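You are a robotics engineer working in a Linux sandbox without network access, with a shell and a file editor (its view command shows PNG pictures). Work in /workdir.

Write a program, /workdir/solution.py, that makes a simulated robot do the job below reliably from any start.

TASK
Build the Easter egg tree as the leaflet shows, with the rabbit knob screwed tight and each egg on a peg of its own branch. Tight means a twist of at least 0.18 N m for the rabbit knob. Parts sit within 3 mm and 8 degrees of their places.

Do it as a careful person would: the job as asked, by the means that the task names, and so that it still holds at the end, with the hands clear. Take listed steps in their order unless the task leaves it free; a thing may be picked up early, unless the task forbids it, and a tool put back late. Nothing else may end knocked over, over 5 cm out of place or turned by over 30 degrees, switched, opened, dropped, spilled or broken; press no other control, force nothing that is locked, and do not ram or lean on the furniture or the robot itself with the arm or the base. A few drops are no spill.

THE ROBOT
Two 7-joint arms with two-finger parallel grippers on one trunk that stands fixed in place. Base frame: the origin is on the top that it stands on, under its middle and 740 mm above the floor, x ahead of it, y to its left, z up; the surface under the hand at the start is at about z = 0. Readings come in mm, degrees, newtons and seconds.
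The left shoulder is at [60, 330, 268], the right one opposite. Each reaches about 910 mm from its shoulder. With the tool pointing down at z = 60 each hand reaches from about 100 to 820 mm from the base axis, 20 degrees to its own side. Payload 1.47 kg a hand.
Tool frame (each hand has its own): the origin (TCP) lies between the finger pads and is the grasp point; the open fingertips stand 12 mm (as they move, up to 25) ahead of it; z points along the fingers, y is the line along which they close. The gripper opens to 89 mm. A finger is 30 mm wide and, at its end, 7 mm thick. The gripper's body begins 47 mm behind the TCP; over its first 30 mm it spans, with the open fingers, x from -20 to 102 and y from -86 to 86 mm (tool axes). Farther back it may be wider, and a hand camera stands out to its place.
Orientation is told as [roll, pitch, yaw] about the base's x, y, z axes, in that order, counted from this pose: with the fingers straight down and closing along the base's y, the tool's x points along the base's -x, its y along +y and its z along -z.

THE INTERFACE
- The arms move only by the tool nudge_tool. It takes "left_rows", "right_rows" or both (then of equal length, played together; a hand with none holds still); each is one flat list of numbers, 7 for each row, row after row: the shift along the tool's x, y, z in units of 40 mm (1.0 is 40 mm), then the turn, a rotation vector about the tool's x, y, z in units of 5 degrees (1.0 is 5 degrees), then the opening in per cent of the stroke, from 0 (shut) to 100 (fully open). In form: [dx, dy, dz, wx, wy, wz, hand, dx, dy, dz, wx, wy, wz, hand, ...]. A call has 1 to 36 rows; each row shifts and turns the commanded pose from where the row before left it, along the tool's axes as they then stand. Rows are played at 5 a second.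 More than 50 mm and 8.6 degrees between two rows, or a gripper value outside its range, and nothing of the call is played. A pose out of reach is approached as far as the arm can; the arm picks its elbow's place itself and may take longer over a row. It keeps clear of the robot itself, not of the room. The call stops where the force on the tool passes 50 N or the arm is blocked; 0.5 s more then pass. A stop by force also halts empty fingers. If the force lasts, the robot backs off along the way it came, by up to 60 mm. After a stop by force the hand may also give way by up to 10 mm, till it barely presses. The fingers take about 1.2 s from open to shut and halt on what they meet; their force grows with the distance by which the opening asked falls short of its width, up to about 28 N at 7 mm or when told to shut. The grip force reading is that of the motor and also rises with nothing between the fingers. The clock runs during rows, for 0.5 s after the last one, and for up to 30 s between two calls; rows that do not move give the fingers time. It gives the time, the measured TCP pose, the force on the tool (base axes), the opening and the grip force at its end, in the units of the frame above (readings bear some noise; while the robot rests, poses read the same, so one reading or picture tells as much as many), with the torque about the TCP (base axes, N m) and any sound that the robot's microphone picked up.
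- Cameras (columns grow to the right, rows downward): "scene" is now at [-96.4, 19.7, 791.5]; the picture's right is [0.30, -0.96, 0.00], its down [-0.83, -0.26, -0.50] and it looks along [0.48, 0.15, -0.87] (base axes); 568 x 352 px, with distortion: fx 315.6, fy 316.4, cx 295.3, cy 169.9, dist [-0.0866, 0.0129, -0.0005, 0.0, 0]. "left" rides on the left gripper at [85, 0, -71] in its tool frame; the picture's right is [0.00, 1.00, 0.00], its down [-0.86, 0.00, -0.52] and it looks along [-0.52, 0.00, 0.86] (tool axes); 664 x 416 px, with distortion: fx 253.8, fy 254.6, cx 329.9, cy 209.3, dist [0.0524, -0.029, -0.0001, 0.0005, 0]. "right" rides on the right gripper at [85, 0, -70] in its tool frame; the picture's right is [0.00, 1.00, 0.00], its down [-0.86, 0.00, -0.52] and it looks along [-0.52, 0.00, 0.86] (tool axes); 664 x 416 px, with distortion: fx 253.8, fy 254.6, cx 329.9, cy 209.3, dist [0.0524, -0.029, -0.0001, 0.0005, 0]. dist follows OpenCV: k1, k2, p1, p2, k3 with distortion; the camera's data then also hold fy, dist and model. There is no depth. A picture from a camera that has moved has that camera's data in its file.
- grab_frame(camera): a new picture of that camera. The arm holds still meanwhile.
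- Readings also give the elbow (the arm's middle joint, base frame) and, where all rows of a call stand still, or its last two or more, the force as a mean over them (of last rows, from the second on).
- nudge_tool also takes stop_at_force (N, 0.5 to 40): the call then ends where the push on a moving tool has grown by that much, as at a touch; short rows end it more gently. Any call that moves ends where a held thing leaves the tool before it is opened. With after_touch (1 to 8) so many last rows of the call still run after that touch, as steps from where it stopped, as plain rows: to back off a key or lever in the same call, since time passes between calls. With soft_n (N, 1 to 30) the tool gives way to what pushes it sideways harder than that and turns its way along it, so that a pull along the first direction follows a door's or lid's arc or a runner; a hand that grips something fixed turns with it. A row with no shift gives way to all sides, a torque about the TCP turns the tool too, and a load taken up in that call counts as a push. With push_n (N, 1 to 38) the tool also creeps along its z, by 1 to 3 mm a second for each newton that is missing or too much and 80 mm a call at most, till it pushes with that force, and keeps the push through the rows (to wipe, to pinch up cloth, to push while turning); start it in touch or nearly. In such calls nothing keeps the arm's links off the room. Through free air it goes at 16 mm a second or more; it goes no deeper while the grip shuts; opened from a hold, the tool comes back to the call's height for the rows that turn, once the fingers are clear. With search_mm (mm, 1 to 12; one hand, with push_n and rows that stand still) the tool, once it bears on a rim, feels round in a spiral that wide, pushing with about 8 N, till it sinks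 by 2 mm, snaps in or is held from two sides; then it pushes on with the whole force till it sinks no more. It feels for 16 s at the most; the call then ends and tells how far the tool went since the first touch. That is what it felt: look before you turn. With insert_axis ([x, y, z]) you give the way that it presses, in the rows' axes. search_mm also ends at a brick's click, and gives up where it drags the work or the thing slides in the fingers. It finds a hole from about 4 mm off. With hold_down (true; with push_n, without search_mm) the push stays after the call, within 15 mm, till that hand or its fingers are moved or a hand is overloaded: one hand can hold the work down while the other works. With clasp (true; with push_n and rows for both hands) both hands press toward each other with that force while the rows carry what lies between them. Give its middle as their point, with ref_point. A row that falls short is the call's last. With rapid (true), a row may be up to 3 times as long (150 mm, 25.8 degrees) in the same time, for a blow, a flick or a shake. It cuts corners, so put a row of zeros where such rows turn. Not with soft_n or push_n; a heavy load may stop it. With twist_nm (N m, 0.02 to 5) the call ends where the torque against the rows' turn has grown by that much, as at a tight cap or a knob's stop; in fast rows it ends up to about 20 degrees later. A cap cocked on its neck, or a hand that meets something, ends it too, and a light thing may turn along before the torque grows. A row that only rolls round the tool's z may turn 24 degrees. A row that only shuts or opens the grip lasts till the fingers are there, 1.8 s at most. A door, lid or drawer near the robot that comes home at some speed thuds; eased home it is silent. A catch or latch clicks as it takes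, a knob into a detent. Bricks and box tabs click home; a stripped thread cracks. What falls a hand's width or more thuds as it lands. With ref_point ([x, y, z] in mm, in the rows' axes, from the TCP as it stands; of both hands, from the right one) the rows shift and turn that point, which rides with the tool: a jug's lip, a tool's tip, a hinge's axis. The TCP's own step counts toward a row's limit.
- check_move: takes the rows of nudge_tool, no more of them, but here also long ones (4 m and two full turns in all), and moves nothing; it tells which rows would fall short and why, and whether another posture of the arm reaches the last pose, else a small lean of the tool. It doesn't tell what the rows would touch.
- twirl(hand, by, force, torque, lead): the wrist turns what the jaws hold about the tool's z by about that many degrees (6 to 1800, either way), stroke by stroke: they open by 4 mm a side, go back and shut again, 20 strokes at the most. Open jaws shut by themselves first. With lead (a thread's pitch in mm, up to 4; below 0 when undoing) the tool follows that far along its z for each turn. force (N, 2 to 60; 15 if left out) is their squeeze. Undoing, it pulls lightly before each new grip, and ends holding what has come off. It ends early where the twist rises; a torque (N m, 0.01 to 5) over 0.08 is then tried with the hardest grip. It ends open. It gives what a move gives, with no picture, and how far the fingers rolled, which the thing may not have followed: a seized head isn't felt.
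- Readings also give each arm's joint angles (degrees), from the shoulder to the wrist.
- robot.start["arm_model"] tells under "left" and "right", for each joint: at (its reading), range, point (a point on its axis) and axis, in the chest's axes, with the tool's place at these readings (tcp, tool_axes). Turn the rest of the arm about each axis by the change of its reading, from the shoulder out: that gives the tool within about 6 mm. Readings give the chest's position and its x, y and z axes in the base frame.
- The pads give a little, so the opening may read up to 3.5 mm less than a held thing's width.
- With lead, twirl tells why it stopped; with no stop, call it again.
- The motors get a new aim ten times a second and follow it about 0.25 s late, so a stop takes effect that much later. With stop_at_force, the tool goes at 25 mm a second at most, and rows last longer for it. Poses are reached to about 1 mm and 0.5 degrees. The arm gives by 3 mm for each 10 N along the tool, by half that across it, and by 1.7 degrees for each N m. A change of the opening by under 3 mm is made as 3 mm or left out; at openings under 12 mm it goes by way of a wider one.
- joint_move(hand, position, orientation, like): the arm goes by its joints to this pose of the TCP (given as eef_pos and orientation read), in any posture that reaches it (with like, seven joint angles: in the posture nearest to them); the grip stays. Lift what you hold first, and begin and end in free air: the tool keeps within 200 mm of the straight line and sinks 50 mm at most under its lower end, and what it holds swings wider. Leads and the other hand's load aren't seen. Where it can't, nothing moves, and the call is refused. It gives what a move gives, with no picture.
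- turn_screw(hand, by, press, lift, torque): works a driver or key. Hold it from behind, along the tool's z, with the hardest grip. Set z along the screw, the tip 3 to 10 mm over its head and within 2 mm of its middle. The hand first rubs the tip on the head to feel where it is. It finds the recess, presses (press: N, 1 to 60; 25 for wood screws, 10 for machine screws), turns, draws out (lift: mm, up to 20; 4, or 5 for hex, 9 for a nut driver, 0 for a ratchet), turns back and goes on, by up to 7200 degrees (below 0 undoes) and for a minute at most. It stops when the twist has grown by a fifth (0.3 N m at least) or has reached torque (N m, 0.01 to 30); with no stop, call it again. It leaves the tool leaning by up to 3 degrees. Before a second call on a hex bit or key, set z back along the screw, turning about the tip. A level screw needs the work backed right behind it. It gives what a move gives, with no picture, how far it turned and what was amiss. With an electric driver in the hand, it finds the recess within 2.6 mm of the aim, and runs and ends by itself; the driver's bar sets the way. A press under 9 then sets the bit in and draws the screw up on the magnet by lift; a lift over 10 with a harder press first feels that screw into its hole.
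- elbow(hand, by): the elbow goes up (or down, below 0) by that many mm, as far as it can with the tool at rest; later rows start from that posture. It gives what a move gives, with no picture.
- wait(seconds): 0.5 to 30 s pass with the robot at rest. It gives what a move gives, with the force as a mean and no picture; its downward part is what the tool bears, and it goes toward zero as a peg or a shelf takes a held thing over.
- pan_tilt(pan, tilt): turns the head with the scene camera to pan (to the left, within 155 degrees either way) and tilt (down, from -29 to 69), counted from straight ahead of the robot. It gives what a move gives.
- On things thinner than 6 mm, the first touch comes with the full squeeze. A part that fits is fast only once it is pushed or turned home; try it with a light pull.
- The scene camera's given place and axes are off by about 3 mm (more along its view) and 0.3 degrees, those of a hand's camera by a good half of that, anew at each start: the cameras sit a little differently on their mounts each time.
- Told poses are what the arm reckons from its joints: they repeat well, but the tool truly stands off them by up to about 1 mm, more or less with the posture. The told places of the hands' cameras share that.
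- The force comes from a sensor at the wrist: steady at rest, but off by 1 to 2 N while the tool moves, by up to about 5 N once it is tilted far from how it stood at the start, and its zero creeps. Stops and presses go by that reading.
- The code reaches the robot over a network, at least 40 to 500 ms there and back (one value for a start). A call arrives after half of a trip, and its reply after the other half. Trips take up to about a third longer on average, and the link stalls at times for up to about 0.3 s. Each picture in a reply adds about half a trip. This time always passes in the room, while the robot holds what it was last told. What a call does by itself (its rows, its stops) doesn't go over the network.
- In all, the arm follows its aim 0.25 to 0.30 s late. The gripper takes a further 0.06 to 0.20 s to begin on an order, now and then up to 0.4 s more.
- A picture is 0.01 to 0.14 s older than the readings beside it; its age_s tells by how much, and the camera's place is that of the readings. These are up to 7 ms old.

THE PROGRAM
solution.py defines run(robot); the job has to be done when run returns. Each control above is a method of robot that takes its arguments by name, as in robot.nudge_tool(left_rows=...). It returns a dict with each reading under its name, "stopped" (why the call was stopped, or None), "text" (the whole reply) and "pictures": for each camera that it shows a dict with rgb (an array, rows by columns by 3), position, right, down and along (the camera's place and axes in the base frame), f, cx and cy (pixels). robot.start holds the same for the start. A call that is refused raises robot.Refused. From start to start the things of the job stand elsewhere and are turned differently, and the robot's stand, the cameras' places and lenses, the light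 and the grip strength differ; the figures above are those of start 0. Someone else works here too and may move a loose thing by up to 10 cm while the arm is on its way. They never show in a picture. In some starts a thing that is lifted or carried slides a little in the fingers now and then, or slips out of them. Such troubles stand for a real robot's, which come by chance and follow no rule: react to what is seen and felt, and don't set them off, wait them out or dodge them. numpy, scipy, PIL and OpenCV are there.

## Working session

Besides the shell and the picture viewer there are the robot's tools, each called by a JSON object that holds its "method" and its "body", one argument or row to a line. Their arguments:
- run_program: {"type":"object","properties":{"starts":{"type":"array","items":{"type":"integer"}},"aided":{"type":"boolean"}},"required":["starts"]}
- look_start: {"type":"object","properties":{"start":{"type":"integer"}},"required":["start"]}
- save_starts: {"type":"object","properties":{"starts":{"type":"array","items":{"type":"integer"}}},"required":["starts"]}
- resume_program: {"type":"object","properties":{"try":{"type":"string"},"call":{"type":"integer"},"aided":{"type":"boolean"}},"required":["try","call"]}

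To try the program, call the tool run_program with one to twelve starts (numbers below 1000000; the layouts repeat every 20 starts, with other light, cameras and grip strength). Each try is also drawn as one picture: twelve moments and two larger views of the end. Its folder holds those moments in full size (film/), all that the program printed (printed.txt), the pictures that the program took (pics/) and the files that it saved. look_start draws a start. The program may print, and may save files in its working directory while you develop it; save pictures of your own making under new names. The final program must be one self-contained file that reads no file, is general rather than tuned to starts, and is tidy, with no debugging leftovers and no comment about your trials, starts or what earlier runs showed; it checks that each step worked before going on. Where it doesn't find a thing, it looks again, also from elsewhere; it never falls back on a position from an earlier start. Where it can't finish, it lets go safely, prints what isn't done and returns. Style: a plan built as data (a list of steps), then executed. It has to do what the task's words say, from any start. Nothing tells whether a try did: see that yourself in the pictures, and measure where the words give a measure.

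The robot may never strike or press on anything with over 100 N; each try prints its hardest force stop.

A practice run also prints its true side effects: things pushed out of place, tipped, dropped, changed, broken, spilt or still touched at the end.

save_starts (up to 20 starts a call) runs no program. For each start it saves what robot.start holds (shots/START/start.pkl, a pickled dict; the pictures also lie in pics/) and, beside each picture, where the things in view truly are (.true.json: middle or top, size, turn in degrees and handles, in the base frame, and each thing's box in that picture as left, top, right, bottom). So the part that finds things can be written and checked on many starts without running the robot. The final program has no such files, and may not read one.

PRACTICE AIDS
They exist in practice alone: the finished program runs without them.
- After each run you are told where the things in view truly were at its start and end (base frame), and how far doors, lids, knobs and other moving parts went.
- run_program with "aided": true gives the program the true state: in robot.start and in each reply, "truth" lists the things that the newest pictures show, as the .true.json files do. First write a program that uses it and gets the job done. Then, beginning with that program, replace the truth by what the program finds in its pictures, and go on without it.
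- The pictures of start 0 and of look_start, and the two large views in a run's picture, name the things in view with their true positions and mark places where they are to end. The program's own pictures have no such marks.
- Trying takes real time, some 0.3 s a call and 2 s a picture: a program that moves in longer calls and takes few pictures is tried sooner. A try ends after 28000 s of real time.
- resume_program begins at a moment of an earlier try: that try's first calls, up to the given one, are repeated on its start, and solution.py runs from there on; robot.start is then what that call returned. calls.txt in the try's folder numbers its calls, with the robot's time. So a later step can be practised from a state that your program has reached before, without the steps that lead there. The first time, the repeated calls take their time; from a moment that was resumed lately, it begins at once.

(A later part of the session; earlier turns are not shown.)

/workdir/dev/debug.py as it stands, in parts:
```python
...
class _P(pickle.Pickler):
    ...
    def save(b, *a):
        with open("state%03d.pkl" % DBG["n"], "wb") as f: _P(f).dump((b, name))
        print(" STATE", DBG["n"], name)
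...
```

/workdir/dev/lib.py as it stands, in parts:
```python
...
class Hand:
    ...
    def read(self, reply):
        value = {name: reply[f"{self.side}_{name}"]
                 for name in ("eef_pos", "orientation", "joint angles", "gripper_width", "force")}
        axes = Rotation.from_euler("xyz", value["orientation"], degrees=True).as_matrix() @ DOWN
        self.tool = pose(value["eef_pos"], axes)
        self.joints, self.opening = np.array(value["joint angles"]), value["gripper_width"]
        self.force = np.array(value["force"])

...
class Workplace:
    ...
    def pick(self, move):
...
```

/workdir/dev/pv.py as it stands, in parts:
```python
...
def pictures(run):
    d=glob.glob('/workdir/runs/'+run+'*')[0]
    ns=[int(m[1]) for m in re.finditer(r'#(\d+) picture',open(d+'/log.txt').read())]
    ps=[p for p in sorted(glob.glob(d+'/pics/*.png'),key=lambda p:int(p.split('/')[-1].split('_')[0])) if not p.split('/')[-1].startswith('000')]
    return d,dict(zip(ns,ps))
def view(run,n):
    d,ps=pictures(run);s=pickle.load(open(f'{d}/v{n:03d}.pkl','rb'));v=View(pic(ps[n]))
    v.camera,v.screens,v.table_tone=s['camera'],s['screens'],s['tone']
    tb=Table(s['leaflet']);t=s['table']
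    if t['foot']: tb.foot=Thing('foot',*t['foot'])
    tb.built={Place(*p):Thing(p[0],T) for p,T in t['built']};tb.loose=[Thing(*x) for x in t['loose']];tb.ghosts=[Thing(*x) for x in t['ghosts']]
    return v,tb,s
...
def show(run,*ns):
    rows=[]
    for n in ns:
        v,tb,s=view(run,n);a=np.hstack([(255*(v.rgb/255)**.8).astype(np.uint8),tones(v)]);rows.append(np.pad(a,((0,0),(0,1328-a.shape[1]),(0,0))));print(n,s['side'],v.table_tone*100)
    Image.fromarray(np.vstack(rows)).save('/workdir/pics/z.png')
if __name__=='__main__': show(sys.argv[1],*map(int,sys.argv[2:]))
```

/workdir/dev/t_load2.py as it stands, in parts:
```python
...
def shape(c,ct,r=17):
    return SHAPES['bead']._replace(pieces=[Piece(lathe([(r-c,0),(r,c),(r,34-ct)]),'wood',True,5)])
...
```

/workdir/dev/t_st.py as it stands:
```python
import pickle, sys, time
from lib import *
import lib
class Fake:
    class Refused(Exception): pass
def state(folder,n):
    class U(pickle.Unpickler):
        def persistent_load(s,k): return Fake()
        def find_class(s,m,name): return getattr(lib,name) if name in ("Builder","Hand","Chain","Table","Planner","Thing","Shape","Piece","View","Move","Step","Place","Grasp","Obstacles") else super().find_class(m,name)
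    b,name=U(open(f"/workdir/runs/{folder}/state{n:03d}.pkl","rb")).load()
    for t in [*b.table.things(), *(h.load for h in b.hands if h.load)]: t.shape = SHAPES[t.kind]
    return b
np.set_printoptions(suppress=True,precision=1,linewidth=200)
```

{"method": "run_program", "body": {
  "starts": [59,47,48],
  "aided": true
}}

```text
start 59: the program ran to its end; ended at 580 s after 266 calls; force stops 0; side effects: none; picture: runs/030_start59/film.png
truly, at the start (base frame, mm): egg tree foot middle [379.0, 60.0, 105.0], turned -90.0 degrees; longest branch middle [414.0, 521.0, 13.0], turned 1.0 degrees; wooden bead middle [493.0, -188.0, 17.0], turned 135.0 degrees; pink peg egg middle [216.0, -228.0, 25.0], turned 21.0 degrees; pink peg egg middle [306.0, -236.0, 25.0], turned -39.0 degrees; long branch middle [388.0, 427.0, 13.0], turned -161.0 degrees; wooden bead middle [208.0, 163.0, 17.0], turned -126.0 degrees; blue peg egg middle [210.0, -129.0, 25.0], turned 138.0 degrees; blue peg egg middle [672.0, -202.0, 25.0], turned 13.0 degrees; short branch middle [382.0, 214.0, 13.0], turned -162.0 degrees; wooden bead middle [339.0, -318.0, 17.0], turned -73.0 degrees; yellow peg egg middle [488.0, 111.0, 25.0], turned -36.0 degrees; yellow peg egg middle [455.0, -289.0, 25.0], turned 59.0 degrees; shortest branch middle [315.0, 303.0, 13.0], turned 162.0 degrees; purple peg egg middle [299.0, -99.0, 25.0], turned -1.0 degrees; purple peg egg middle [603.0, -244.0, 25.0], turned -2.0 degrees
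truly, at the end (base frame, mm): egg tree foot middle [380.0, 60.0, 105.0], turned -90.0 degrees; longest branch middle [381.0, 60.0, 53.0], turned -90.0 degrees; wooden bead middle [380.0, 60.0, 71.0], turned 148.0 degrees; pink peg egg middle [216.0, -228.0, 25.0], turned 21.0 degrees; pink peg egg middle [306.0, -236.0, 25.0], turned -39.0 degrees; long branch middle [381.0, 60.0, 101.0], turned 180.0 degrees; wooden bead middle [270.0, 88.0, 16.0], turned -37.0 degrees; blue peg egg middle [210.0, -129.0, 25.0], turned 138.0 degrees; blue peg egg middle [672.0, -202.0, 25.0], turned 13.0 degrees; short branch middle [439.0, 207.0, 12.0], turned -149.0 degrees; wooden bead middle [380.0, 60.0, 119.0], turned -28.0 degrees; yellow peg egg middle [488.0, 111.0, 25.0], turned -36.0 degrees; yellow peg egg middle [455.0, -289.0, 25.0], turned 59.0 degrees; shortest branch middle [314.0, 300.0, 13.0], turned 158.0 degrees; purple peg egg middle [299.0, -99.0, 25.0], turned -1.0 degrees; purple peg egg middle [603.0, -244.0, 25.0], turned -2.0 degrees
DROPPED longest branch 60
Setback in step 'put on longest branch': the longest branch slipped out of the left hand
DROPPED bead 50
Setback in step 'put on bead': the bead slipped out of the left hand
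Setback in step 'put on bead': the bead lies otherwise than it seemed
DROPPED long branch -75
Setback in step 'put on long branch': the long branch slipped out of the left hand
ROLLED long branch 135 -> 0 []
Setback in step 'put on long branch': no long branch is in sight
DROPPED short branch 75
Setback in step 'put on short branch': the short branch slipped out of the right hand
WRONG WAY short branch
ROLLED short branch 90 -> 125 []
Setback in step 'put on short branch': no short branch is in sight
Setback in step 'put on short branch': no hand can take the short branch to its place
Setback in step 'put on short branch': no hand can take the short branch to its place
Setback in step 'put on short branch': no hand can take the short branch to its place
Setback in step 'put on short branch': no hand can take the short branch to its place
Setback in step 'put on short branch': no hand can take the short branch to its place
Setback in step 'put on short branch': no hand can take the short branch to its place
Setback in step 'put on short branch': no hand can take the short branch to its place
Not done: put on short branch; put on bead; put on shortest branch; screw on rabbit knob; put on pink egg; put on pink egg; put on blue egg; put on blue egg; put on yellow egg; put on yellow egg; put 
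7 steps done; t=580 cpu=72

start 47: the program ran to its end; ended at 1573 s after 606 calls; force stops 0; side effects: none; picture: runs/030_start47/film.png
truly, at the start (base frame, mm): egg tree foot middle [375.0, 107.0, 105.0], turned -81.0 degrees; longest branch middle [315.0, 308.0, 13.0], turned 1.0 degrees; wooden bead middle [506.0, -349.0, 17.0], turned -174.0 degrees; pink peg egg middle [233.0, -39.0, 25.0], turned 172.0 degrees; pink peg egg middle [292.0, -78.0, 25.0], turned -102.0 degrees; long branch middle [547.0, 393.0, 13.0], turned 172.0 degrees; wooden bead middle [500.0, 139.0, 17.0], turned 169.0 degrees; blue peg egg middle [610.0, -354.0, 25.0], turned -2.0 degrees; blue peg egg middle [220.0, -179.0, 25.0], turned -61.0 degrees; short branch middle [412.0, 252.0, 13.0], turned -1.0 degrees; wooden bead middle [380.0, -79.0, 17.0], turned -123.0 degrees; yellow peg egg middle [384.0, -242.0, 25.0], turned 105.0 degrees; yellow peg egg middle [385.0, -176.0, 25.0], turned 7.0 degrees; shortest branch middle [498.0, 487.0, 13.0], turned -9.0 degrees; purple peg egg middle [620.0, -202.0, 25.0], turned 154.0 degrees; purple peg egg middle [222.0, -309.0, 25.0], turned 44.0 degrees
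truly, at the end (base frame, mm): egg tree foot middle [374.0, 107.0, 105.0], turned -81.0 degrees; longest branch middle [374.0, 108.0, 52.0], turned -82.0 degrees; wooden bead middle [374.0, 107.0, 119.0], turned -120.0 degrees; pink peg egg middle [391.0, -5.0, 79.0], turned -167.0 degrees; pink peg egg middle [357.0, 221.0, 79.0], turned -64.0 degrees; long branch middle [373.0, 107.0, 100.0], turned -172.0 degrees; wooden bead middle [374.0, 108.0, 167.0], turned -37.0 degrees; blue peg egg middle [280.0, 94.0, 127.0], turned 67.0 degrees; blue peg egg middle [466.0, 120.0, 127.0], turned -8.0 degrees; short branch middle [374.0, 108.0, 148.0], turned -82.0 degrees; wooden bead middle [373.0, 107.0, 71.0], turned -131.0 degrees; yellow peg egg middle [364.0, 177.0, 175.0], turned 131.0 degrees; yellow peg egg middle [383.0, 38.0, 175.0], turned 71.0 degrees; shortest branch middle [373.0, 108.0, 196.0], turned -173.0 degrees; purple peg egg middle [324.0, 102.0, 222.0], turned -122.0 degrees; purple peg egg middle [423.0, 113.0, 222.0], turned 96.0 degrees
DROPPED longest branch 60
Setback in step 'put on longest branch': the longest branch slipped out of the left hand
DROPPED bead 50
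Setback in step 'put on bead': the bead slipped out of the left hand
DROPPED long branch False
Setback in step 'put on long branch': the long branch slipped out of the left hand
DROPPED short branch 75
Setback in step 'put on short branch': the short branch slipped out of the left hand
DROPPED shortest branch -60
Setback in step 'put on shortest branch': the shortest branch slipped out of the left hand
DROPPED pink egg 0
Setback in step 'put on pink egg': the pink egg slipped out of the right hand
Setback in step 'put on pink egg': the pink egg lies otherwise than it seemed
Setback in step 'put on blue egg': joint_move was refused: it found no way there; nothing moved
DROPPED yellow egg 40
Setback in step 'put on yellow egg': the yellow egg slipped out of the left hand
Setback in step 'put on yellow egg': the yellow egg is not where it was seen
20 steps done; t=1573 cpu=114

start 48: the program ran to its end; ended at 966 s after 409 calls; force stops 0; side effects: none; picture: runs/030_start48/film.png
truly, at the start (base frame, mm): egg tree foot middle [262.0, 208.0, 105.0], turned 169.0 degrees; longest branch middle [502.0, 405.0, 13.0], turned -2.0 degrees; wooden bead middle [245.0, -181.0, 17.0], turned 28.0 degrees; pink peg egg middle [416.0, -177.0, 25.0], turned -109.0 degrees; pink peg egg middle [380.0, -87.0, 25.0], turned -144.0 degrees; long branch middle [183.0, 480.0, 13.0], turned 38.0 degrees; wooden bead middle [359.0, 5.0, 17.0], turned 179.0 degrees; blue peg egg middle [141.0, 16.0, 25.0], turned 165.0 degrees; blue peg egg middle [461.0, 106.0, 25.0], turned 153.0 degrees; short branch middle [401.0, 324.0, 13.0], turned 1.0 degrees; wooden bead middle [622.0, -258.0, 17.0], turned 121.0 degrees; yellow peg egg middle [579.0, -109.0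, 25.0], turned 28.0 degrees; yellow peg egg middle [243.0, -77.0, 25.0], turned 136.0 degrees; shortest branch middle [461.0, 478.0, 13.0], turned -24.0 degrees; purple peg egg middle [430.0, -260.0, 25.0], turned -92.0 degrees; purple peg egg middle [353.0, -252.0, 25.0], turned 179.0 degrees
truly, at the end (base frame, mm): egg tree foot middle [297.0, 186.0, 105.0], turned -166.0 degrees; longest branch middle [296.0, 187.0, 53.0], turned -167.0 degrees; wooden bead middle [296.0, 186.0, 71.0], turned 12.0 degrees; pink peg egg middle [416.0, -177.0, 25.0], turned -109.0 degrees; pink peg egg middle [396.0, -100.0, 25.0], turned -160.0 degrees; long branch middle [296.0, 187.0, 101.0], turned -76.0 degrees; wooden bead middle [481.0, 64.0, 16.0], turned 30.0 degrees; blue peg egg middle [141.0, 16.0, 25.0], turned 165.0 degrees; blue peg egg middle [454.0, -35.0, 25.0], turned 138.0 degrees; short branch middle [297.0, 186.0, 149.0], turned -166.0 degrees; wooden bead middle [296.0, 187.0, 119.0], turned -176.0 degrees; yellow peg egg middle [579.0, -109.0, 25.0], turned 28.0 degrees; yellow peg egg middle [243.0, -77.0, 25.0], turned 136.0 degrees; shortest branch middle [461.0, 478.0, 13.0], turned -24.0 degrees; purple peg egg middle [430.0, -260.0, 25.0], turned -92.0 degrees; purple peg egg middle [353.0, -252.0, 25.0], turned 179.0 degrees
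Setback in step 'make room': the rabbit knob slipped out of the left hand
DROPPED longest branch False
Setback in step 'put on longest branch': the longest branch slipped out of the left hand
DROPPED bead 50
Setback in step 'put on bead': the bead slipped out of the left hand
DROPPED long branch -75
Setback in step 'put on long branch': the long branch slipped out of the left hand
Setback in step 'put on bead': the fingers did not close on the bead
DROPPED short branch 75
Setback in step 'put on short branch': the short branch slipped out of the left hand
Setback in step 'put on bead': no hand can take the bead to its place
Setback in step 'put on bead': there is no room to take the bead
Setback in step 'put on bead': no hand can take the bead to its place
Setback in step 'put on bead': no hand can take the bead to its place
Setback in step 'put on bead': no hand can take the bead to its place
Setback in step 'put on bead': no hand can take the bead to its place
Setback in step 'put on bead': no hand can take the bead to its place
Setback in step 'put on bead': no hand can take the bead to its place
Setback in step 'put on bead': no hand can take the bead to its place
Not done: put on bead; put on shortest branch; screw on rabbit knob; put on pink egg; put on pink egg; put on blue egg; put on blue egg; put on yellow egg; put on yellow egg; put on purple egg; put on
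8 steps done; t=966 cpu=82
```

```bash
cd /workdir/dev; cat /tmp/cal.txt; pgrep -a python | head; for r in 59 48; do grep -v "^  \| L #\| R #\| D #\| C #" ../runs/030_start$r/log.txt | cut -c1-150 | sed 's/rabbit //g; s/ branch/ br/g' | tail -n +7 | sed -n '/DROPPED short/,$p' | head -16; done; python3 - <<'E'
from pv import *
import re
rows=[]
for run in ('030_start59','030_start48'):
    d,ps=pictures(run);L=open(d+'/log.txt').read()
    k=L.index('ROLLED short') if '59' in run else L.index('no room to take')
    n=int(re.findall(r'#(\d+) picture',L[:k])[-1]);last=max(ps)
    ims=[(255*(view(run,m)[0].rgb/255)**.7).astype(np.uint8) for m in (n,last)]
    rows.append(np.hstack([np.pad(i,((0,416-len(i)),(0,664-i.shape[1]),(0,0))) for i in (ims[0][::-1,::-1],ims[1])]));print(run,n,last,view(run,n)[1].leaflet)
Image.fromarray(np.vstack(rows)).save('/workdir/pics/z.png')
E
```

```text
1 left support 0.94 vs old [ 0.   -0.    0.03] offset [-0.12 -1.1   2.51] errs [6.82 0.04 0.19 0.15]
119 left support 0.95 vs old [-0.08  0.21  0.7 ] offset [ 0.76 -2.15  2.2 ] errs [0.29 0.15 0.08 0.13]
124 left support 0.93 vs old [-0.   -0.   -0.02] offset [-0.36 -1.7  -1.25] errs [0.14 0.1  4.05 0.11]
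138 left support 0.94 vs old [-2.19 -1.48  2.63] offset [-2.05 -0.59  5.3 ] errs [0.12 0.11 0.2  0.06]
45 left support 0.90 vs old [ 0.29  0.12 -6.69] offset [ 0.16 -0.22 -7.84] errs [0.17 0.21 0.1  0.19]
132 median diff [0.   0.   0.01] support [0.85 0.88 0.93] offset sd [0.99 1.12 2.07] [3.34 2.87 7.84] 379.72100615501404
DROPPED short br 75
Setback in step 'put on short br': the short br slipped out of the right hand
 STATE 218 recover
 STATE 225 put_on
WRONG WAY short br
 PICK #225 t=502 short br [430. 222.  14.] left c=0.6 off=0 lean=62 roll=48>43 J3=0 aside=60 to [407. 259.  49.]
ROLLED short br 90 -> 125 []
Setback in step 'put on short br': no short br is in sight
 STATE 234 recover
 STATE 253 put_on
Setback in step 'put on short br': no hand can take the short br to its place
 STATE 253 recover
 STATE 256 put_on
Setback in step 'put on short br': no hand can take the short br to its place
 STATE 256 recover
 STATE 258 put_on
DROPPED short br 75
Setback in step 'put on short br': the short br slipped out of the left hand
 STATE 202 recover
 STATE 207 put_on
 PICK #207 t=498 short br [458. 411.   7.] left c=8.0 off=58 lean=-0 roll=155>38 J3=-0 aside=60 to [354. 199. 163.]
Done: put on short br
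 STATE 223 put_on
 PICK #223 t=540 blue egg [461. 103.  22.] left c=0.4 off=0 lean=-0 roll=-15>-18 J3=0 aside=60 to [405.  15.  40.]
 PICK #237 t=572 blue egg [405.  15.  21.] right c=0.1 off=0 lean=-0 roll=-0>4 J3=0 aside=60 to [430. -10.  40.]
 PICK #252 t=608 blue egg [430. -10.  23.] left c=0.0 off=0 lean=-0 roll=-2>-2 J3=0 aside=60 to [430. -10.  40.]
 PICK #267 t=645 blue egg [430. -10.  20.] left c=0.0 off=0 lean=-0 roll=-2>-2 J3=0 aside=60 to [430. -10.  40.]
Setback in step 'put on bead': no hand can take the bead to its place
 STATE 281 recover
 STATE 286 put_on
 PICK #286 t=685 bead [481.  65.  16.] left c=8.9 off=-19 lean=-65 roll=-27>-115 J3=0 aside=60 to [ 149. -165.   27.]
Setback in step 'put on bead': there is no room to take the bead
030_start59 234 266 [540.  60.   0.]
030_start48 290 409 [540. 160.   0.]
```

View /workdir/pics/z.png

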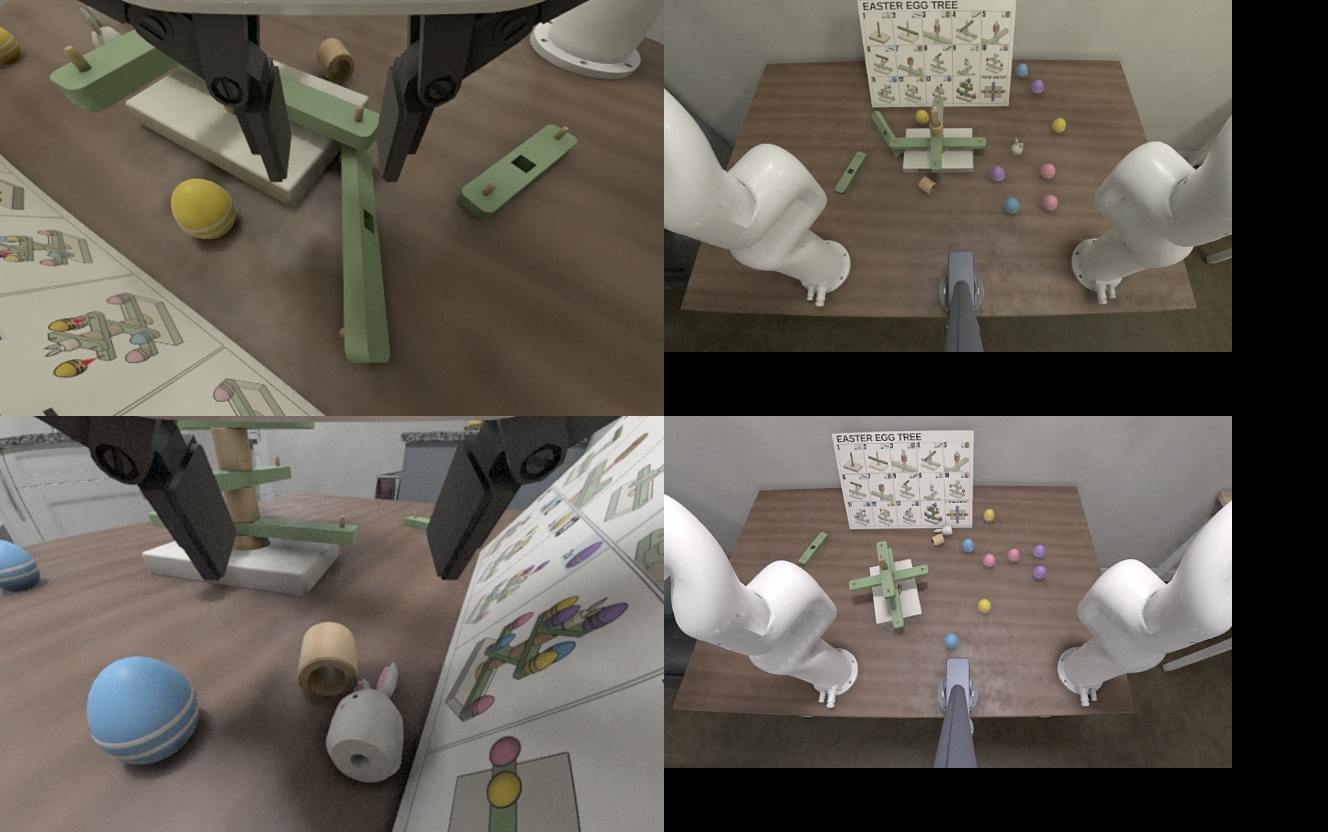

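```bash
cd /workdir/dev; python3 - <<'E'
import glob,re
for f in sorted(glob.glob('/workdir/runs/0[123]*/log.txt')):
    L=open(f).read().split('\n');pick=None;n=0
    for k,l in enumerate(L):
        if l.startswith(' PICK'): pick=l;n+=1;k0=k
        if 'slipped out' in l and 'DROPPED' not in L[k-1]:
            print(f[14:25],n,pick[6:110])
            for x in [x for x in L[k0:k] if x.startswith('  #') and 'picture' not in x][-4:-1]: print('      ',re.sub(r' F=.*? w=',' w=',re.sub(r'q=\[.*?\]','',x))[:150])
print(len(glob.glob('/workdir/runs/02[0-7]*/log.txt')))
E
```

```text
021_start31 8 #118 t=290 shortest branch [350. 479.   7.] left c=5.9 off=42 lean=-0 roll=-20>-84 J3=-0 aside=60 to [24
         #124 t=305 nudge l n=11 {'stop_at_force': 5} p=[391.5, 481.8, 26.6] o=[0.0, 0.1, -175.3] w=42.5  
         #125 t=307 nudge l n=2  p=[391.5, 481.8, 26.8] o=[0.0, 0.2, -175.3] w=28.1  
         #126 t=309 nudge l n=5  p=[391.3, 482.3, 96.6] o=[0.0, 0.2, -175.3] w=0.0  stopped in row 5 (left hand): the held thing left the tool; the commanded
023_start30 2 #21 t=55 longest branch [283. 259.   7.] right c=7.5 off=76 lean=-0 roll=-65>34 J3=-0 aside=135 to [323.
         #28 t=79 nudge r n=11 {'stop_at_force': 5} p=[359.7, 256.0, 26.0] o=[-0.2, 0.0, 178.0] w=43.6  
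         #29 t=81 nudge r n=2  p=[359.4, 256.1, 26.4] o=[-0.1, 0.0, 178.2] w=28.0  
         #30 t=83 nudge r n=5  p=[358.8, 256.3, 96.2] o=[-0.2, 0.0, 178.2] w=0.0  stopped in row 5 (right hand): the held thing left the tool; the commanded 
026_start32 10 #152 t=418 rabbit knob [ 304. -385.   16.] right c=5.9 off=-18 lean=-55 roll=-20>-45 J3=-26 aside=60 to 
         #159 t=444 nudge r n=9 {'stop_at_force': 5} p=[318.8, -395.6, 33.7] o=[-0.1, -35.0, 145.0] w=46.7  
         #160 t=446 nudge r n=2  p=[318.7, -395.6, 33.7] o=[-0.1, -35.0, 145.0] w=31.7  
         #161 t=448 nudge r n=4  p=[318.9, -395.6, 91.8] o=[-0.2, -34.9, 145.0] w=0.0  stopped in row 4 (right hand): the held thing left the tool; the comma
027_start48 10 #156 t=402 shortest branch [461. 479.   7.] left c=5.1 off=0 lean=-0 roll=-44>-45 J3=0 aside=60 to [298.
         #165 t=425 nudge l n=2  p=[461.7, 478.3, 26.4] o=[0.0, 0.1, 156.1] w=28.1  
         #166 t=426 nudge l n=5  p=[461.1, 478.2, 95.9] o=[0.1, 0.1, 156.1] w=28.1  
         #167 t=428 nudge l n=20  p=[460.3, 462.9, 231.0] o=[0.0, -0.1, 154.1] w=0.0  stopped in row 6 (left hand): the held thing left the tool; the command
027_start50 1 #7 t=19 rabbit knob [184.  78.  16.] left c=6.5 off=-18 lean=-55 roll=-17>-92 J3=0 aside=60 to [475. 457
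         #13 t=42 nudge l n=9 {'stop_at_force': 5} p=[185.9, 60.4, 33.8] o=[0.0, -34.9, 97.3] w=46.4  
         #14 t=44 nudge l n=2  p=[185.9, 60.4, 33.8] o=[0.0, -34.9, 97.3] w=31.6  
         #15 t=46 nudge l n=4  p=[186.2, 60.7, 91.9] o=[0.0, -34.9, 97.3] w=0.0  stopped in row 4 (left hand): the held thing left the tool; the commanded po
027_start50 4 #30 t=90 rabbit knob [186.  71.  16.] left c=12.9 off=-18 lean=-55 roll=-18>-62 J3=0 aside=60 to [468. 4
         #37 t=116 nudge l n=2  p=[187.8, 54.7, 34.6] o=[0.0, -35.3, 95.7] w=30.7  
         #38 t=118 nudge l n=4  p=[187.9, 54.8, 92.6] o=[0.1, -35.3, 95.6] w=26.4  heard: thud
         #39 t=119 nudge l n=29  p=[187.9, 55.0, 92.5] o=[0.0, -35.3, 95.6] w=0.0  stopped in row 1 (left hand): the held thing left the tool; the commanded 
030_start47 3 #33 t=88 longest branch [313. 309.   7.] left c=7.9 off=76 lean=-0 roll=4>-39 J3=0 aside=60 to [387.  33
         #46 t=118 nudge l n=2  p=[392.2, 309.2, 139.9] o=[59.9, 0.3, -179.2] w=70.0  
         #47 t=122 nudge l n=15  p=[392.2, 309.5, 140.3] o=[0.0, 0.2, -179.1] w=70.0  
         #48 t=124 nudge l n=2  p=[392.2, 309.5, 140.1] o=[0.0, 0.2, -179.1] w=0.0  
030_start47 5 #71 t=179 bead [155.  90.  18.] left c=4.7 off=11 lean=41 roll=-21>-30 J3=0 aside=60 to [379.  98.  87.]
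         #84 t=211 nudge l n=2  p=[156.9, 77.6, 140.3] o=[50.0, -40.8, 90.1] w=69.6  
         #85 t=214 nudge l n=15  p=[156.1, 77.6, 140.2] o=[-0.2, -41.1, 90.1] w=69.6  
         #86 t=216 nudge l n=2  p=[156.0, 77.3, 141.4] o=[-0.1, -41.0, 90.1] w=0.0  
030_start47 7 #109 t=268 long branch [545. 394.   7.] left c=6.9 off=76 lean=-0 roll=-13>37 J3=0 aside=60 to [450. 120
         #122 t=297 nudge l n=2  p=[623.0, 383.9, 140.4] o=[0.3, 0.1, 172.4] w=70.3  
         #123 t=298 nudge l n=2  p=[623.0, 383.9, 140.4] o=[0.3, 0.1, 172.4] w=70.3  
         #124 t=300 nudge l n=2  p=[623.0, 383.9, 140.4] o=[0.3, 0.1, 172.4] w=0.0  
030_start47 10 #174 t=412 short branch [411. 252.   7.] left c=5.2 off=42 lean=-0 roll=10>-42 J3=0 aside=60 to [381.  6
         #187 t=443 nudge l n=2  p=[454.5, 251.3, 139.7] o=[-75.1, -0.1, 178.6] w=70.3  
         #188 t=447 nudge l n=15  p=[454.1, 252.3, 139.9] o=[0.1, 0.1, 178.8] w=70.3  
         #189 t=449 nudge l n=2  p=[454.0, 252.2, 139.7] o=[0.1, 0.1, 178.8] w=0.0  
030_start47 15 #258 t=633 shortest branch [498. 489.   7.] left c=5.4 off=0 lean=-0 roll=-29>44 J3=0 aside=60 to [375. 
         #271 t=664 nudge l n=2  p=[498.8, 488.6, 139.9] o=[60.2, -0.1, 171.0] w=70.0  heard: thud
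         #272 t=668 nudge l n=15  p=[498.8, 487.9, 139.7] o=[0.3, 0.2, 171.2] w=70.0  
         #273 t=670 nudge l n=2  p=[498.9, 488.6, 139.6] o=[-0.1, 0.2, 171.2] w=0.0  
030_start47 18 #351 t=994 pink egg [229. -31.  22.] right c=3.7 off=0 lean=-0 roll=30>37 J3=-0 aside=60 to [358. 223.  
         #363 t=1022 nudge r n=2  p=[233.1, -37.7, 120.3] o=[-0.2, -0.2, -89.8] w=70.0  
         #364 t=1026 nudge r n=15  p=[233.1, -37.7, 120.3] o=[-0.2, -0.2, -89.8] w=70.0  
         #365 t=1028 nudge r n=2  p=[233.1, -37.8, 120.2] o=[-0.2, -0.2, -89.8] w=0.0  
030_start47 26 #476 t=1282 yellow egg [ 385. -175.   22.] left c=1.1 off=0 lean=-0 roll=-18>-25 J3=0 aside=60 to [364. 
         #489 t=1310 nudge l n=2  p=[385.8, -175.9, 119.6] o=[-40.2, 0.1, 104.9] w=70.0  
         #490 t=1314 nudge l n=15  p=[385.3, -174.6, 119.1] o=[0.0, 0.2, 105.1] w=70.0  
         #491 t=1316 nudge l n=2  p=[385.3, -174.7, 119.3] o=[0.0, 0.2, 105.1] w=0.0  
030_start48 2 #21 t=56 rabbit knob [256.  79.  16.] left c=8.5 off=-19 lean=-60 roll=-40>-45 J3=0 aside=60 to [480. -9
         #30 t=81 nudge l n=2  p=[254.9, 64.5, 34.9] o=[0.4, -29.8, 83.9] w=31.9  
         #31 t=83 nudge l n=4  p=[254.7, 64.2, 93.8] o=[0.4, -29.8, 83.9] w=31.9  
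         #32 t=87 nudge l n=31  p=[390.6, -27.3, 360.6] o=[0.2, 37.1, 88.5] w=0.0  heard: thud, thud | stopped in row 19 (left hand): the held thing left the
030_start48 3 #39 t=98 longest branch [503. 404.   7.] left c=10.8 off=76 lean=-0 roll=166>35 J3=-0 aside=60 to [372. 
         #50 t=123 nudge l n=2  p=[427.1, 407.6, 139.4] o=[0.0, 0.0, -2.0] w=69.9  
         #51 t=125 nudge l n=2  p=[427.1, 407.6, 139.4] o=[0.0, 0.0, -2.0] w=69.9  
         #52 t=127 nudge l n=2  p=[427.1, 407.6, 139.3] o=[0.0, 0.0, -2.0] w=0.0  
030_start48 5 #76 t=190 bead [360.   6.  17.] left c=4.9 off=11 lean=41 roll=31>29 J3=0 aside=60 to [309. 185.  87.]
         #88 t=217 nudge l n=2  p=[365.2, 2.1, 140.3] o=[-50.0, -41.0, 164.8] w=69.5  
         #89 t=221 nudge l n=15  p=[365.4, 3.1, 140.2] o=[-0.1, -40.8, 165.2] w=69.5  
         #90 t=223 nudge l n=2  p=[365.3, 2.8, 140.2] o=[-0.1, -40.8, 165.2] w=0.0  
030_start48 7 #113 t=280 long branch [184. 478.   7.] left c=9.0 off=88 lean=-0 roll=-8>-35 J3=0 aside=60 to [318. 100
         #125 t=308 nudge l n=2  p=[253.2, 534.3, 140.4] o=[74.9, -0.2, -141.6] w=69.5  
         #126 t=312 nudge l n=15  p=[253.6, 534.1, 140.7] o=[0.2, -0.4, -141.3] w=69.5  
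         #127 t=314 nudge l n=2  p=[253.6, 534.1, 140.6] o=[0.2, -0.4, -141.3] w=0.0  
030_start48 11 #186 t=451 short branch [402. 322.   7.] left c=5.5 off=42 lean=-0 roll=2>39 J3=0 aside=60 to [338. 196.
         #199 t=482 nudge l n=2  p=[443.6, 323.4, 139.4] o=[-75.1, 0.1, -178.9] w=69.5  
         #200 t=486 nudge l n=15  p=[444.0, 323.7, 140.2] o=[0.0, 0.1, -179.1] w=69.5  
         #201 t=488 nudge l n=2  p=[444.0, 323.6, 140.1] o=[0.0, 0.1, -179.1] w=0.0  
030_start59 2 #18 t=47 longest branch [415. 524.   7.] left c=7.2 off=76 lean=-0 roll=-23>-43 J3=-0 aside=60 to [379. 
         #30 t=76 nudge l n=2  p=[489.9, 523.7, 139.9] o=[-59.9, 0.2, -178.5] w=70.1  
         #31 t=79 nudge l n=15  p=[490.1, 524.0, 140.1] o=[-0.1, 0.5, -178.5] w=70.1  
         #32 t=81 nudge l n=2  p=[490.0, 523.2, 139.8] o=[-0.1, 0.4, -178.5] w=0.0  
030_start59 4 #63 t=148 bead [209. 164.  17.] left c=5.0 off=11 lean=41 roll=-26>-34 J3=-0 aside=60 to [382.  51.  87.
         #75 t=175 nudge l n=2  p=[211.9, 152.3, 139.7] o=[49.8, -41.2, 105.1] w=70.1  heard: thud
         #76 t=179 nudge l n=15  p=[211.5, 151.7, 139.9] o=[-0.3, -41.0, 105.3] w=70.1  
         #77 t=181 nudge l n=2  p=[211.6, 151.7, 139.7] o=[-0.3, -41.0, 105.3] w=0.0  
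030_start59 7 #109 t=252 long branch [386. 428.   7.] left c=6.9 off=76 lean=-0 roll=2>34 J3=-0 aside=60 to [455.  60.
         #122 t=284 nudge l n=2  p=[459.0, 452.3, 139.7] o=[74.8, -0.1, -160.8] w=69.8  
         #123 t=287 nudge l n=15  p=[459.0, 452.5, 139.9] o=[-0.1, 0.0, -160.6] w=69.8  
         #124 t=289 nudge l n=2  p=[459.0, 452.6, 139.8] o=[-0.1, 0.0, -160.6] w=0.0  
030_start59 11 #203 t=458 short branch [381. 214.   7.] right c=5.4 off=42 lean=-0 roll=-39>36 J3=-0 aside=60 to [380. 
         #215 t=483 nudge r n=2  p=[421.4, 226.7, 140.9] o=[-75.0, 0.1, -161.8] w=69.8  
         #216 t=487 nudge r n=15  p=[421.6, 226.6, 140.6] o=[0.1, 0.3, -161.9] w=69.8  
         #217 t=489 nudge r n=2  p=[421.6, 226.6, 140.6] o=[0.1, 0.3, -161.8] w=0.0  
33
```

```bash
cd /workdir/dev; ls; wc -l p[0-9]*.py; cat build.sh; cat p0_head.py p1_geom.py p2_parts.py
```

```text
_r.py
base.py
bias3.pkl
build.sh
catch.pkl
debug.py
det3.txt
det4.txt
det5.txt
det_new.txt
det_old.txt
drop.py
e1.py
e2.py
e3.py
e4.py
e5.py
e6.py
e7.py
e8.py
e9.py
ed.py
eggs.pkl
lg.sh
lib.py
m.py
mo.py
old1
old2
old3
old4
old5
old6
oldlib.py
p0_head.py
p1_geom.py
p2_parts.py
p3_view.py
p4_hand.py
p5_arm.py
p6_find.py
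p7_robot.py
p8_plan.py
p90_cell.py
p91_job.py
pl.sh
plan_a.txt
plan_all.txt
plan_b.txt
pv.py
r.py
reg0.txt
reg1.txt
res.sh
t_arm.py
t_bias.py
t_bias2.py
t_bias3.py
t_cal.py
t_cal2.py
t_cal3.py
t_catch.py
t_col.py
t_col2.py
t_det.py
t_det2.py
t_dim.py
t_dim2.py
t_dim3.py
t_egg.py
t_egg2.py
t_egg3.py
t_egg4.py
t_egg5.py
t_ex.py
t_fing.py
t_fing2.py
t_fit.py
t_foot.py
t_half.py
t_id.py
t_id2.py
t_k.py
t_k2.py
t_k3.py
t_kin.py
t_kn.py
t_leaf.py
t_leaf2.py
t_load.py
t_load2.py
t_map.py
t_mv.py
t_plan.py
t_pole.py
t_reg.py
t_rel.py
t_show.py
t_slide.py
t_st.py
t_unused.py
t_up.py
t_wall.py
t_why.py
t_x.py
tools.py
vt.py
why.py
    19 p0_head.py
   115 p1_geom.py
   124 p2_parts.py
   263 p3_view.py
    67 p4_hand.py
   148 p5_arm.py
   312 p6_find.py
   152 p7_robot.py
   385 p8_plan.py
   273 p90_cell.py
   277 p91_job.py
  2135 total
cd /workdir/dev; cat p[0-9]*.py > lib.py
if [ "$1" = final ]; then cp lib.py ../solution.py; elif [ "$1" = debug ]; then cat lib.py debug.py $2 > ../solution.py; fi
"""Builds the Easter egg tree: threads the branches and beads on the post, screws the
rabbit knob on and sets the eggs on their pegs.

Lengths are in mm, angles in degrees, forces in N. A pose is a 4 x 4 matrix in the base
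frame. A part's own frame lies in the middle of its underside, with z up.
"""
import contextlib
import copy
import functools
import itertools
import math
from collections import Counter, namedtuple

import cv2
import numpy as np
from scipy.ndimage import gaussian_filter1d
from scipy.spatial.distance import cdist
from scipy.spatial.transform import Rotation

# ---------------------------------------------------------------- geometry

Y, Z = np.eye(3)[1:]
DOWN = np.diag([-1.0, 1.0, -1.0])


def pose(position=(0, 0, 0), axes=None):
    T = np.eye(4)
    T[:3, 3] = position
    if axes is not None:
        T[:3, :3] = axes
    return T


def turn(vector):
    """The rotation matrix of a rotation vector in degrees."""
    return Rotation.from_rotvec(np.asarray(vector, float), degrees=True).as_matrix()


def nearest_rotation(matrix):
    u, _, vt = np.linalg.svd(np.asarray(matrix, float))
    return u @ vt


def turn_between(a, b):
    """The rotation vector, in base axes, that takes the axes of pose a to those of pose b."""
    return Rotation.from_matrix(b[:3, :3] @ a[:3, :3].T).as_rotvec(degrees=True)


def separation(a, b):
    """How far apart two poses are, a degree counting as a millimetre."""
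    return float(np.linalg.norm(np.r_[a[:3, 3] - b[:3, 3], turn_between(a, b)]))


def shifted(T, by):
    return pose(T[:3, 3] + by, T[:3, :3])


def inverse(T):
    return pose(-T[:3, :3].T @ T[:3, 3], T[:3, :3].T)


def apply(T, points):
    return np.asarray(points, float) @ T[:3, :3].T + T[:3, 3]


def unit(v):
    return v / np.maximum(np.linalg.norm(v, axis=-1, keepdims=True), 1e-9)


def angle(a, b):
    return math.degrees(math.acos(np.clip(unit(a) @ unit(b), -1, 1)))


def heading(v):
    return math.degrees(math.atan2(v[1], v[0]))


def wrapped(degrees):
    return (degrees + 180) % 360 - 180


def spun(degrees, position=(0, 0, 0)):
    return pose(position, turn((0, 0, degrees)))


def flat_distance(a, b):
    return float(np.linalg.norm(a[:2, 3] - b[:2, 3]))


def lathe(profile, at=(0, 0)):
    """Points on a body of revolution, from (radius, height) pairs."""
    a = np.linspace(0, 2 * math.pi, 48, endpoint=False)
    return np.concatenate([np.c_[at[0] + r * np.cos(a), at[1] + r * np.sin(a), np.full(48, z)]
                           for r, z in profile])


def slab(half_x, half_y, heights, corner=0.0):
    """Points on the rims of a rectangular slab with rounded corners."""
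    a = np.radians(np.linspace(0, 90, 5))
    quarter = np.r_[np.c_[half_x - corner + corner * np.cos(a), half_y - corner + corner * np.sin(a)],
                    [(x, half_y) for x in np.arange(0, half_x - corner, 12)],
                    [(half_x, y) for y in np.arange(0, half_y - corner, 12)]]
    rim = np.concatenate([quarter * s for s in ((1, 1), (-1, 1), (-1, -1), (1, -1))])
    return np.concatenate([np.c_[rim, np.full(len(rim), z)] for z in heights])


def box(low, high):
    """A box as (pose of its middle, half sizes)."""
    low, high = np.asarray(low, float), np.asarray(high, float)
    return pose((low + high) / 2), np.abs(high - low) / 2


def moved_boxes(T, boxes):
    return [(T @ middle, half) for middle, half in boxes]


def moved_balls(T, balls):
    return np.c_[apply(T, balls[:, :3]), balls[:, 3]]


def corners(boxes):
    signs = np.array(list(itertools.product((-1, 1), repeat=3)))
    return np.array([apply(middle, signs * half) for middle, half in boxes])


def box_gaps(points, boxes):
    """The distance of each point from each box, below 0 inside it; the boxes make the first axis."""
    frames = np.array([middle for middle, _ in boxes], np.float32)
    halves = np.array([half for _, half in boxes], np.float32)[:, None]
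    beyond = np.abs((points.reshape(-1, 3).astype(np.float32) - frames[:, None, :3, 3]) @ frames[:, :3, :3]) - halves
    gaps = np.linalg.norm(np.maximum(beyond, 0), axis=-1) + np.minimum(beyond.max(-1), 0)
    return gaps.reshape(len(boxes), *points.shape[:-1])


# ---------------------------------------------------------------- the parts

# A convex piece of a part, whose outline can be looked for. Pieces with a tone are
# searched from afar by their colour, which reaches `depth` inward from the outline;
# sharp ones are then measured by their edges. The outline counts only `above` a height.
# A painted piece is a light ring round the part, of which only the near side shows.
Piece = namedtuple("Piece", "points tone sharp depth above painted", defaults=(None, True, 6.0, -1.0, False))
# Boxes and balls (x, y, z, radius) both fill the part; `width` is where it is gripped,
# and spins are the turns that leave it the same.
Shape = namedtuple("Shape", "family tone width middle height spins pieces boxes balls")

BRANCH_THICKNESS, PEG_TOP, BEAD_HEIGHT = 14.0, 25.0, 34.0
PLATE_TOP, COLLAR_TOP, POST_TOP, STUD_TOP = 25.0, 40.0, 197.0, 209.0
BRANCH_LENGTHS = {"longest branch": 260.0, "long branch": 218.0, "short branch": 170.0,
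                  "shortest branch": 130.0}
EGG_COLOURS = ("pink", "blue", "yellow", "purple")
EGG_PROFILE = [(11.0, 0), (13.9, 3), (16.3, 7), (18.2, 12), (19.1, 17), (19.2, 22), (18.45, 27), (17.1, 32),
               (15.0, 37), (12.2, 42), (8.7, 46), (4.55, 48.7), (0.0, 50)]
EGG_STRIPES = [(19.2, 17.2), (18.8, 25.25)]
KNOB_PROFILE = [(12.7, 0), (15.9, 4), (15.9, 21), (11.0, 30)]
ALL_ROUND = range(0, 360, 15)


def peg_reach(kind):
    return BRANCH_LENGTHS[kind] / 2 - 15.0


def peg_piece(x):
    return Piece(lathe([(2.9, BRANCH_THICKNESS), (2.9, PEG_TOP - 1.2), (1.9, PEG_TOP - 0.2)], (x, 0)))


def branch_shape(kind):
    half, reach = BRANCH_LENGTHS[kind] / 2, peg_reach(kind)
    pieces = [Piece(slab(half, 14, (0, BRANCH_THICKNESS), 6), "green", False, 12),
              Piece(slab(half - 0.2, 13.9, (BRANCH_THICKNESS,), 6)), Piece(slab(7.45, 7.45, (BRANCH_THICKNESS,))),
              peg_piece(reach), peg_piece(-reach)]
    balls = [(x, y, 7, 8) for x in np.linspace(7 - half, half - 7, int(half / 5)) for y in (-6.5, 6.5)]
    balls += [(x, 0, PEG_TOP - 4, 4.5) for x in (-reach, reach)]
    return Shape("branch", "green", 28.0, 7.0, PEG_TOP, (0, 180), pieces,
                 [box((-half, -14, 0), (half, 14, BRANCH_THICKNESS))], np.array(balls))


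def egg_shape(colour):
    boxes = [box((-12, -12, 0), (12, 12, 47)), box((-16.5, -16.5, 7), (16.5, 16.5, 35))]
    pieces = [Piece(lathe(EGG_PROFILE), colour, True, 15, above=19),
              Piece(lathe([(18.6, 26.6)]), colour, False, 15, painted=True),
              *(Piece(lathe([stripe]), painted=True) for stripe in EGG_STRIPES)]
    return Shape("egg", colour, 38.0, 22.0, 50.0, ALL_ROUND, pieces, boxes,
                 np.array([(0, 0, 19.5, 19.5), (0, 0, 35, 15)]))


def bead_shape():
    pieces = [Piece(lathe([(16.1, 0), (17, 0.9), (17, BEAD_HEIGHT - 0.9)]), "wood", True, 5),
              Piece(lathe([(11.15, BEAD_HEIGHT)]))]
    balls = [(x, y, z, 10) for x in (-5.5, 5.5) for y in (-5.5, 5.5) for z in (7, 17, 27)]
    return Shape("bead", "wood", 33.0, 17.0, BEAD_HEIGHT, ALL_ROUND, pieces,
                 [box((-15, -15, 0), (15, 15, BEAD_HEIGHT))], np.array(balls))


def knob_shape():
    return Shape("knob", "white", 32.0, 14.0, 59.0, ALL_ROUND, [Piece(lathe(KNOB_PROFILE), "white", True, 12)],
                 [box((-14, -14, 0), (14, 14, 30)), box((-10, -10, 30), (10, 10, 59))],
                 np.array([(0, 0, 14, 17), (0, 0, 36, 11), (0, 0, 48, 13)]))


def foot_shape():
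    post = np.r_[slab(6.9, 6.9, np.arange(COLLAR_TOP, POST_TOP - 6, 12)), slab(6.9, 6.9, (POST_TOP - 3,)),
                 slab(4, 4, (POST_TOP,))]
    pieces = [Piece(slab(95, 65, (0, PLATE_TOP), 1), "white", False, 30), Piece(slab(94.7, 64.7, (PLATE_TOP,), 1)),
              Piece(post), Piece(lathe([(2.8, POST_TOP), (2.8, STUD_TOP - 1), (2, STUD_TOP)]))]
    balls = [(x, y, 12, 14) for x in np.linspace(-84, 84, 11) for y in np.linspace(-54, 54, 8)]
    balls += [(0, 0, 22, 19)] + [(0, 0, z, 9) for z in np.linspace(44, POST_TOP - 6, 19)] + [(0, 0, STUD_TOP - 4, 4)]
    boxes = [box((-95, -65, 0), (95, 65, PLATE_TOP)), box((-18, -18, PLATE_TOP), (18, 18, COLLAR_TOP)),
             box((-7, -7, COLLAR_TOP), (7, 7, POST_TOP - 2)), box((-2.5, -2.5, POST_TOP), (2.5, 2.5, STUD_TOP))]
    return Shape("foot", "white", 14.0, 12.0, STUD_TOP, (0, 180), pieces, boxes, np.array(balls))


# A part's place on the tree. `height` counts from the table, or from the branch that the part
# stands `on`, at one `end` or in the middle; `turn` is a branch's direction from the foot's long side.
Place = namedtuple("Place", "kind height turn on end", defaults=(0, None, 0))


def tip_height(place):
    """How far above its place a part meets the tip of its stud or peg."""
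    return (PEG_TOP if place.on else STUD_TOP) - place.height


def mouth_height(place):
    """How far above its place a part meets what fills its hole: the post, the stud or a peg."""
    return (PEG_TOP if place.on else POST_TOP) - place.height


SHAPES = {**{kind: branch_shape(kind) for kind in BRANCH_LENGTHS},
          **{colour + " egg": egg_shape(colour) for colour in EGG_COLOURS},
          "bead": bead_shape(), "rabbit knob": knob_shape(), "foot": foot_shape()}


class Thing:
    """One part, with its pose; `distance` is how far off the camera was that measured it."""

    def __init__(self, kind, where, distance=0.0, shape=None):
        self.kind, self.shape, self.pose, self.distance = kind, shape or SHAPES[kind], where, distance

    @property
    def middle(self):
        return apply(self.pose, (0, 0, self.shape.middle))

    @property
    def upright(self):
        return self.pose[2, 2] > 0.9

    @property
    def toppled(self):
        return self.shape.family == "branch" and not self.upright

    @property
    def boxes(self):
        return moved_boxes(self.pose, self.shape.boxes)

    @property
    def balls(self):
        return moved_balls(self.pose, self.shape.balls)
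```

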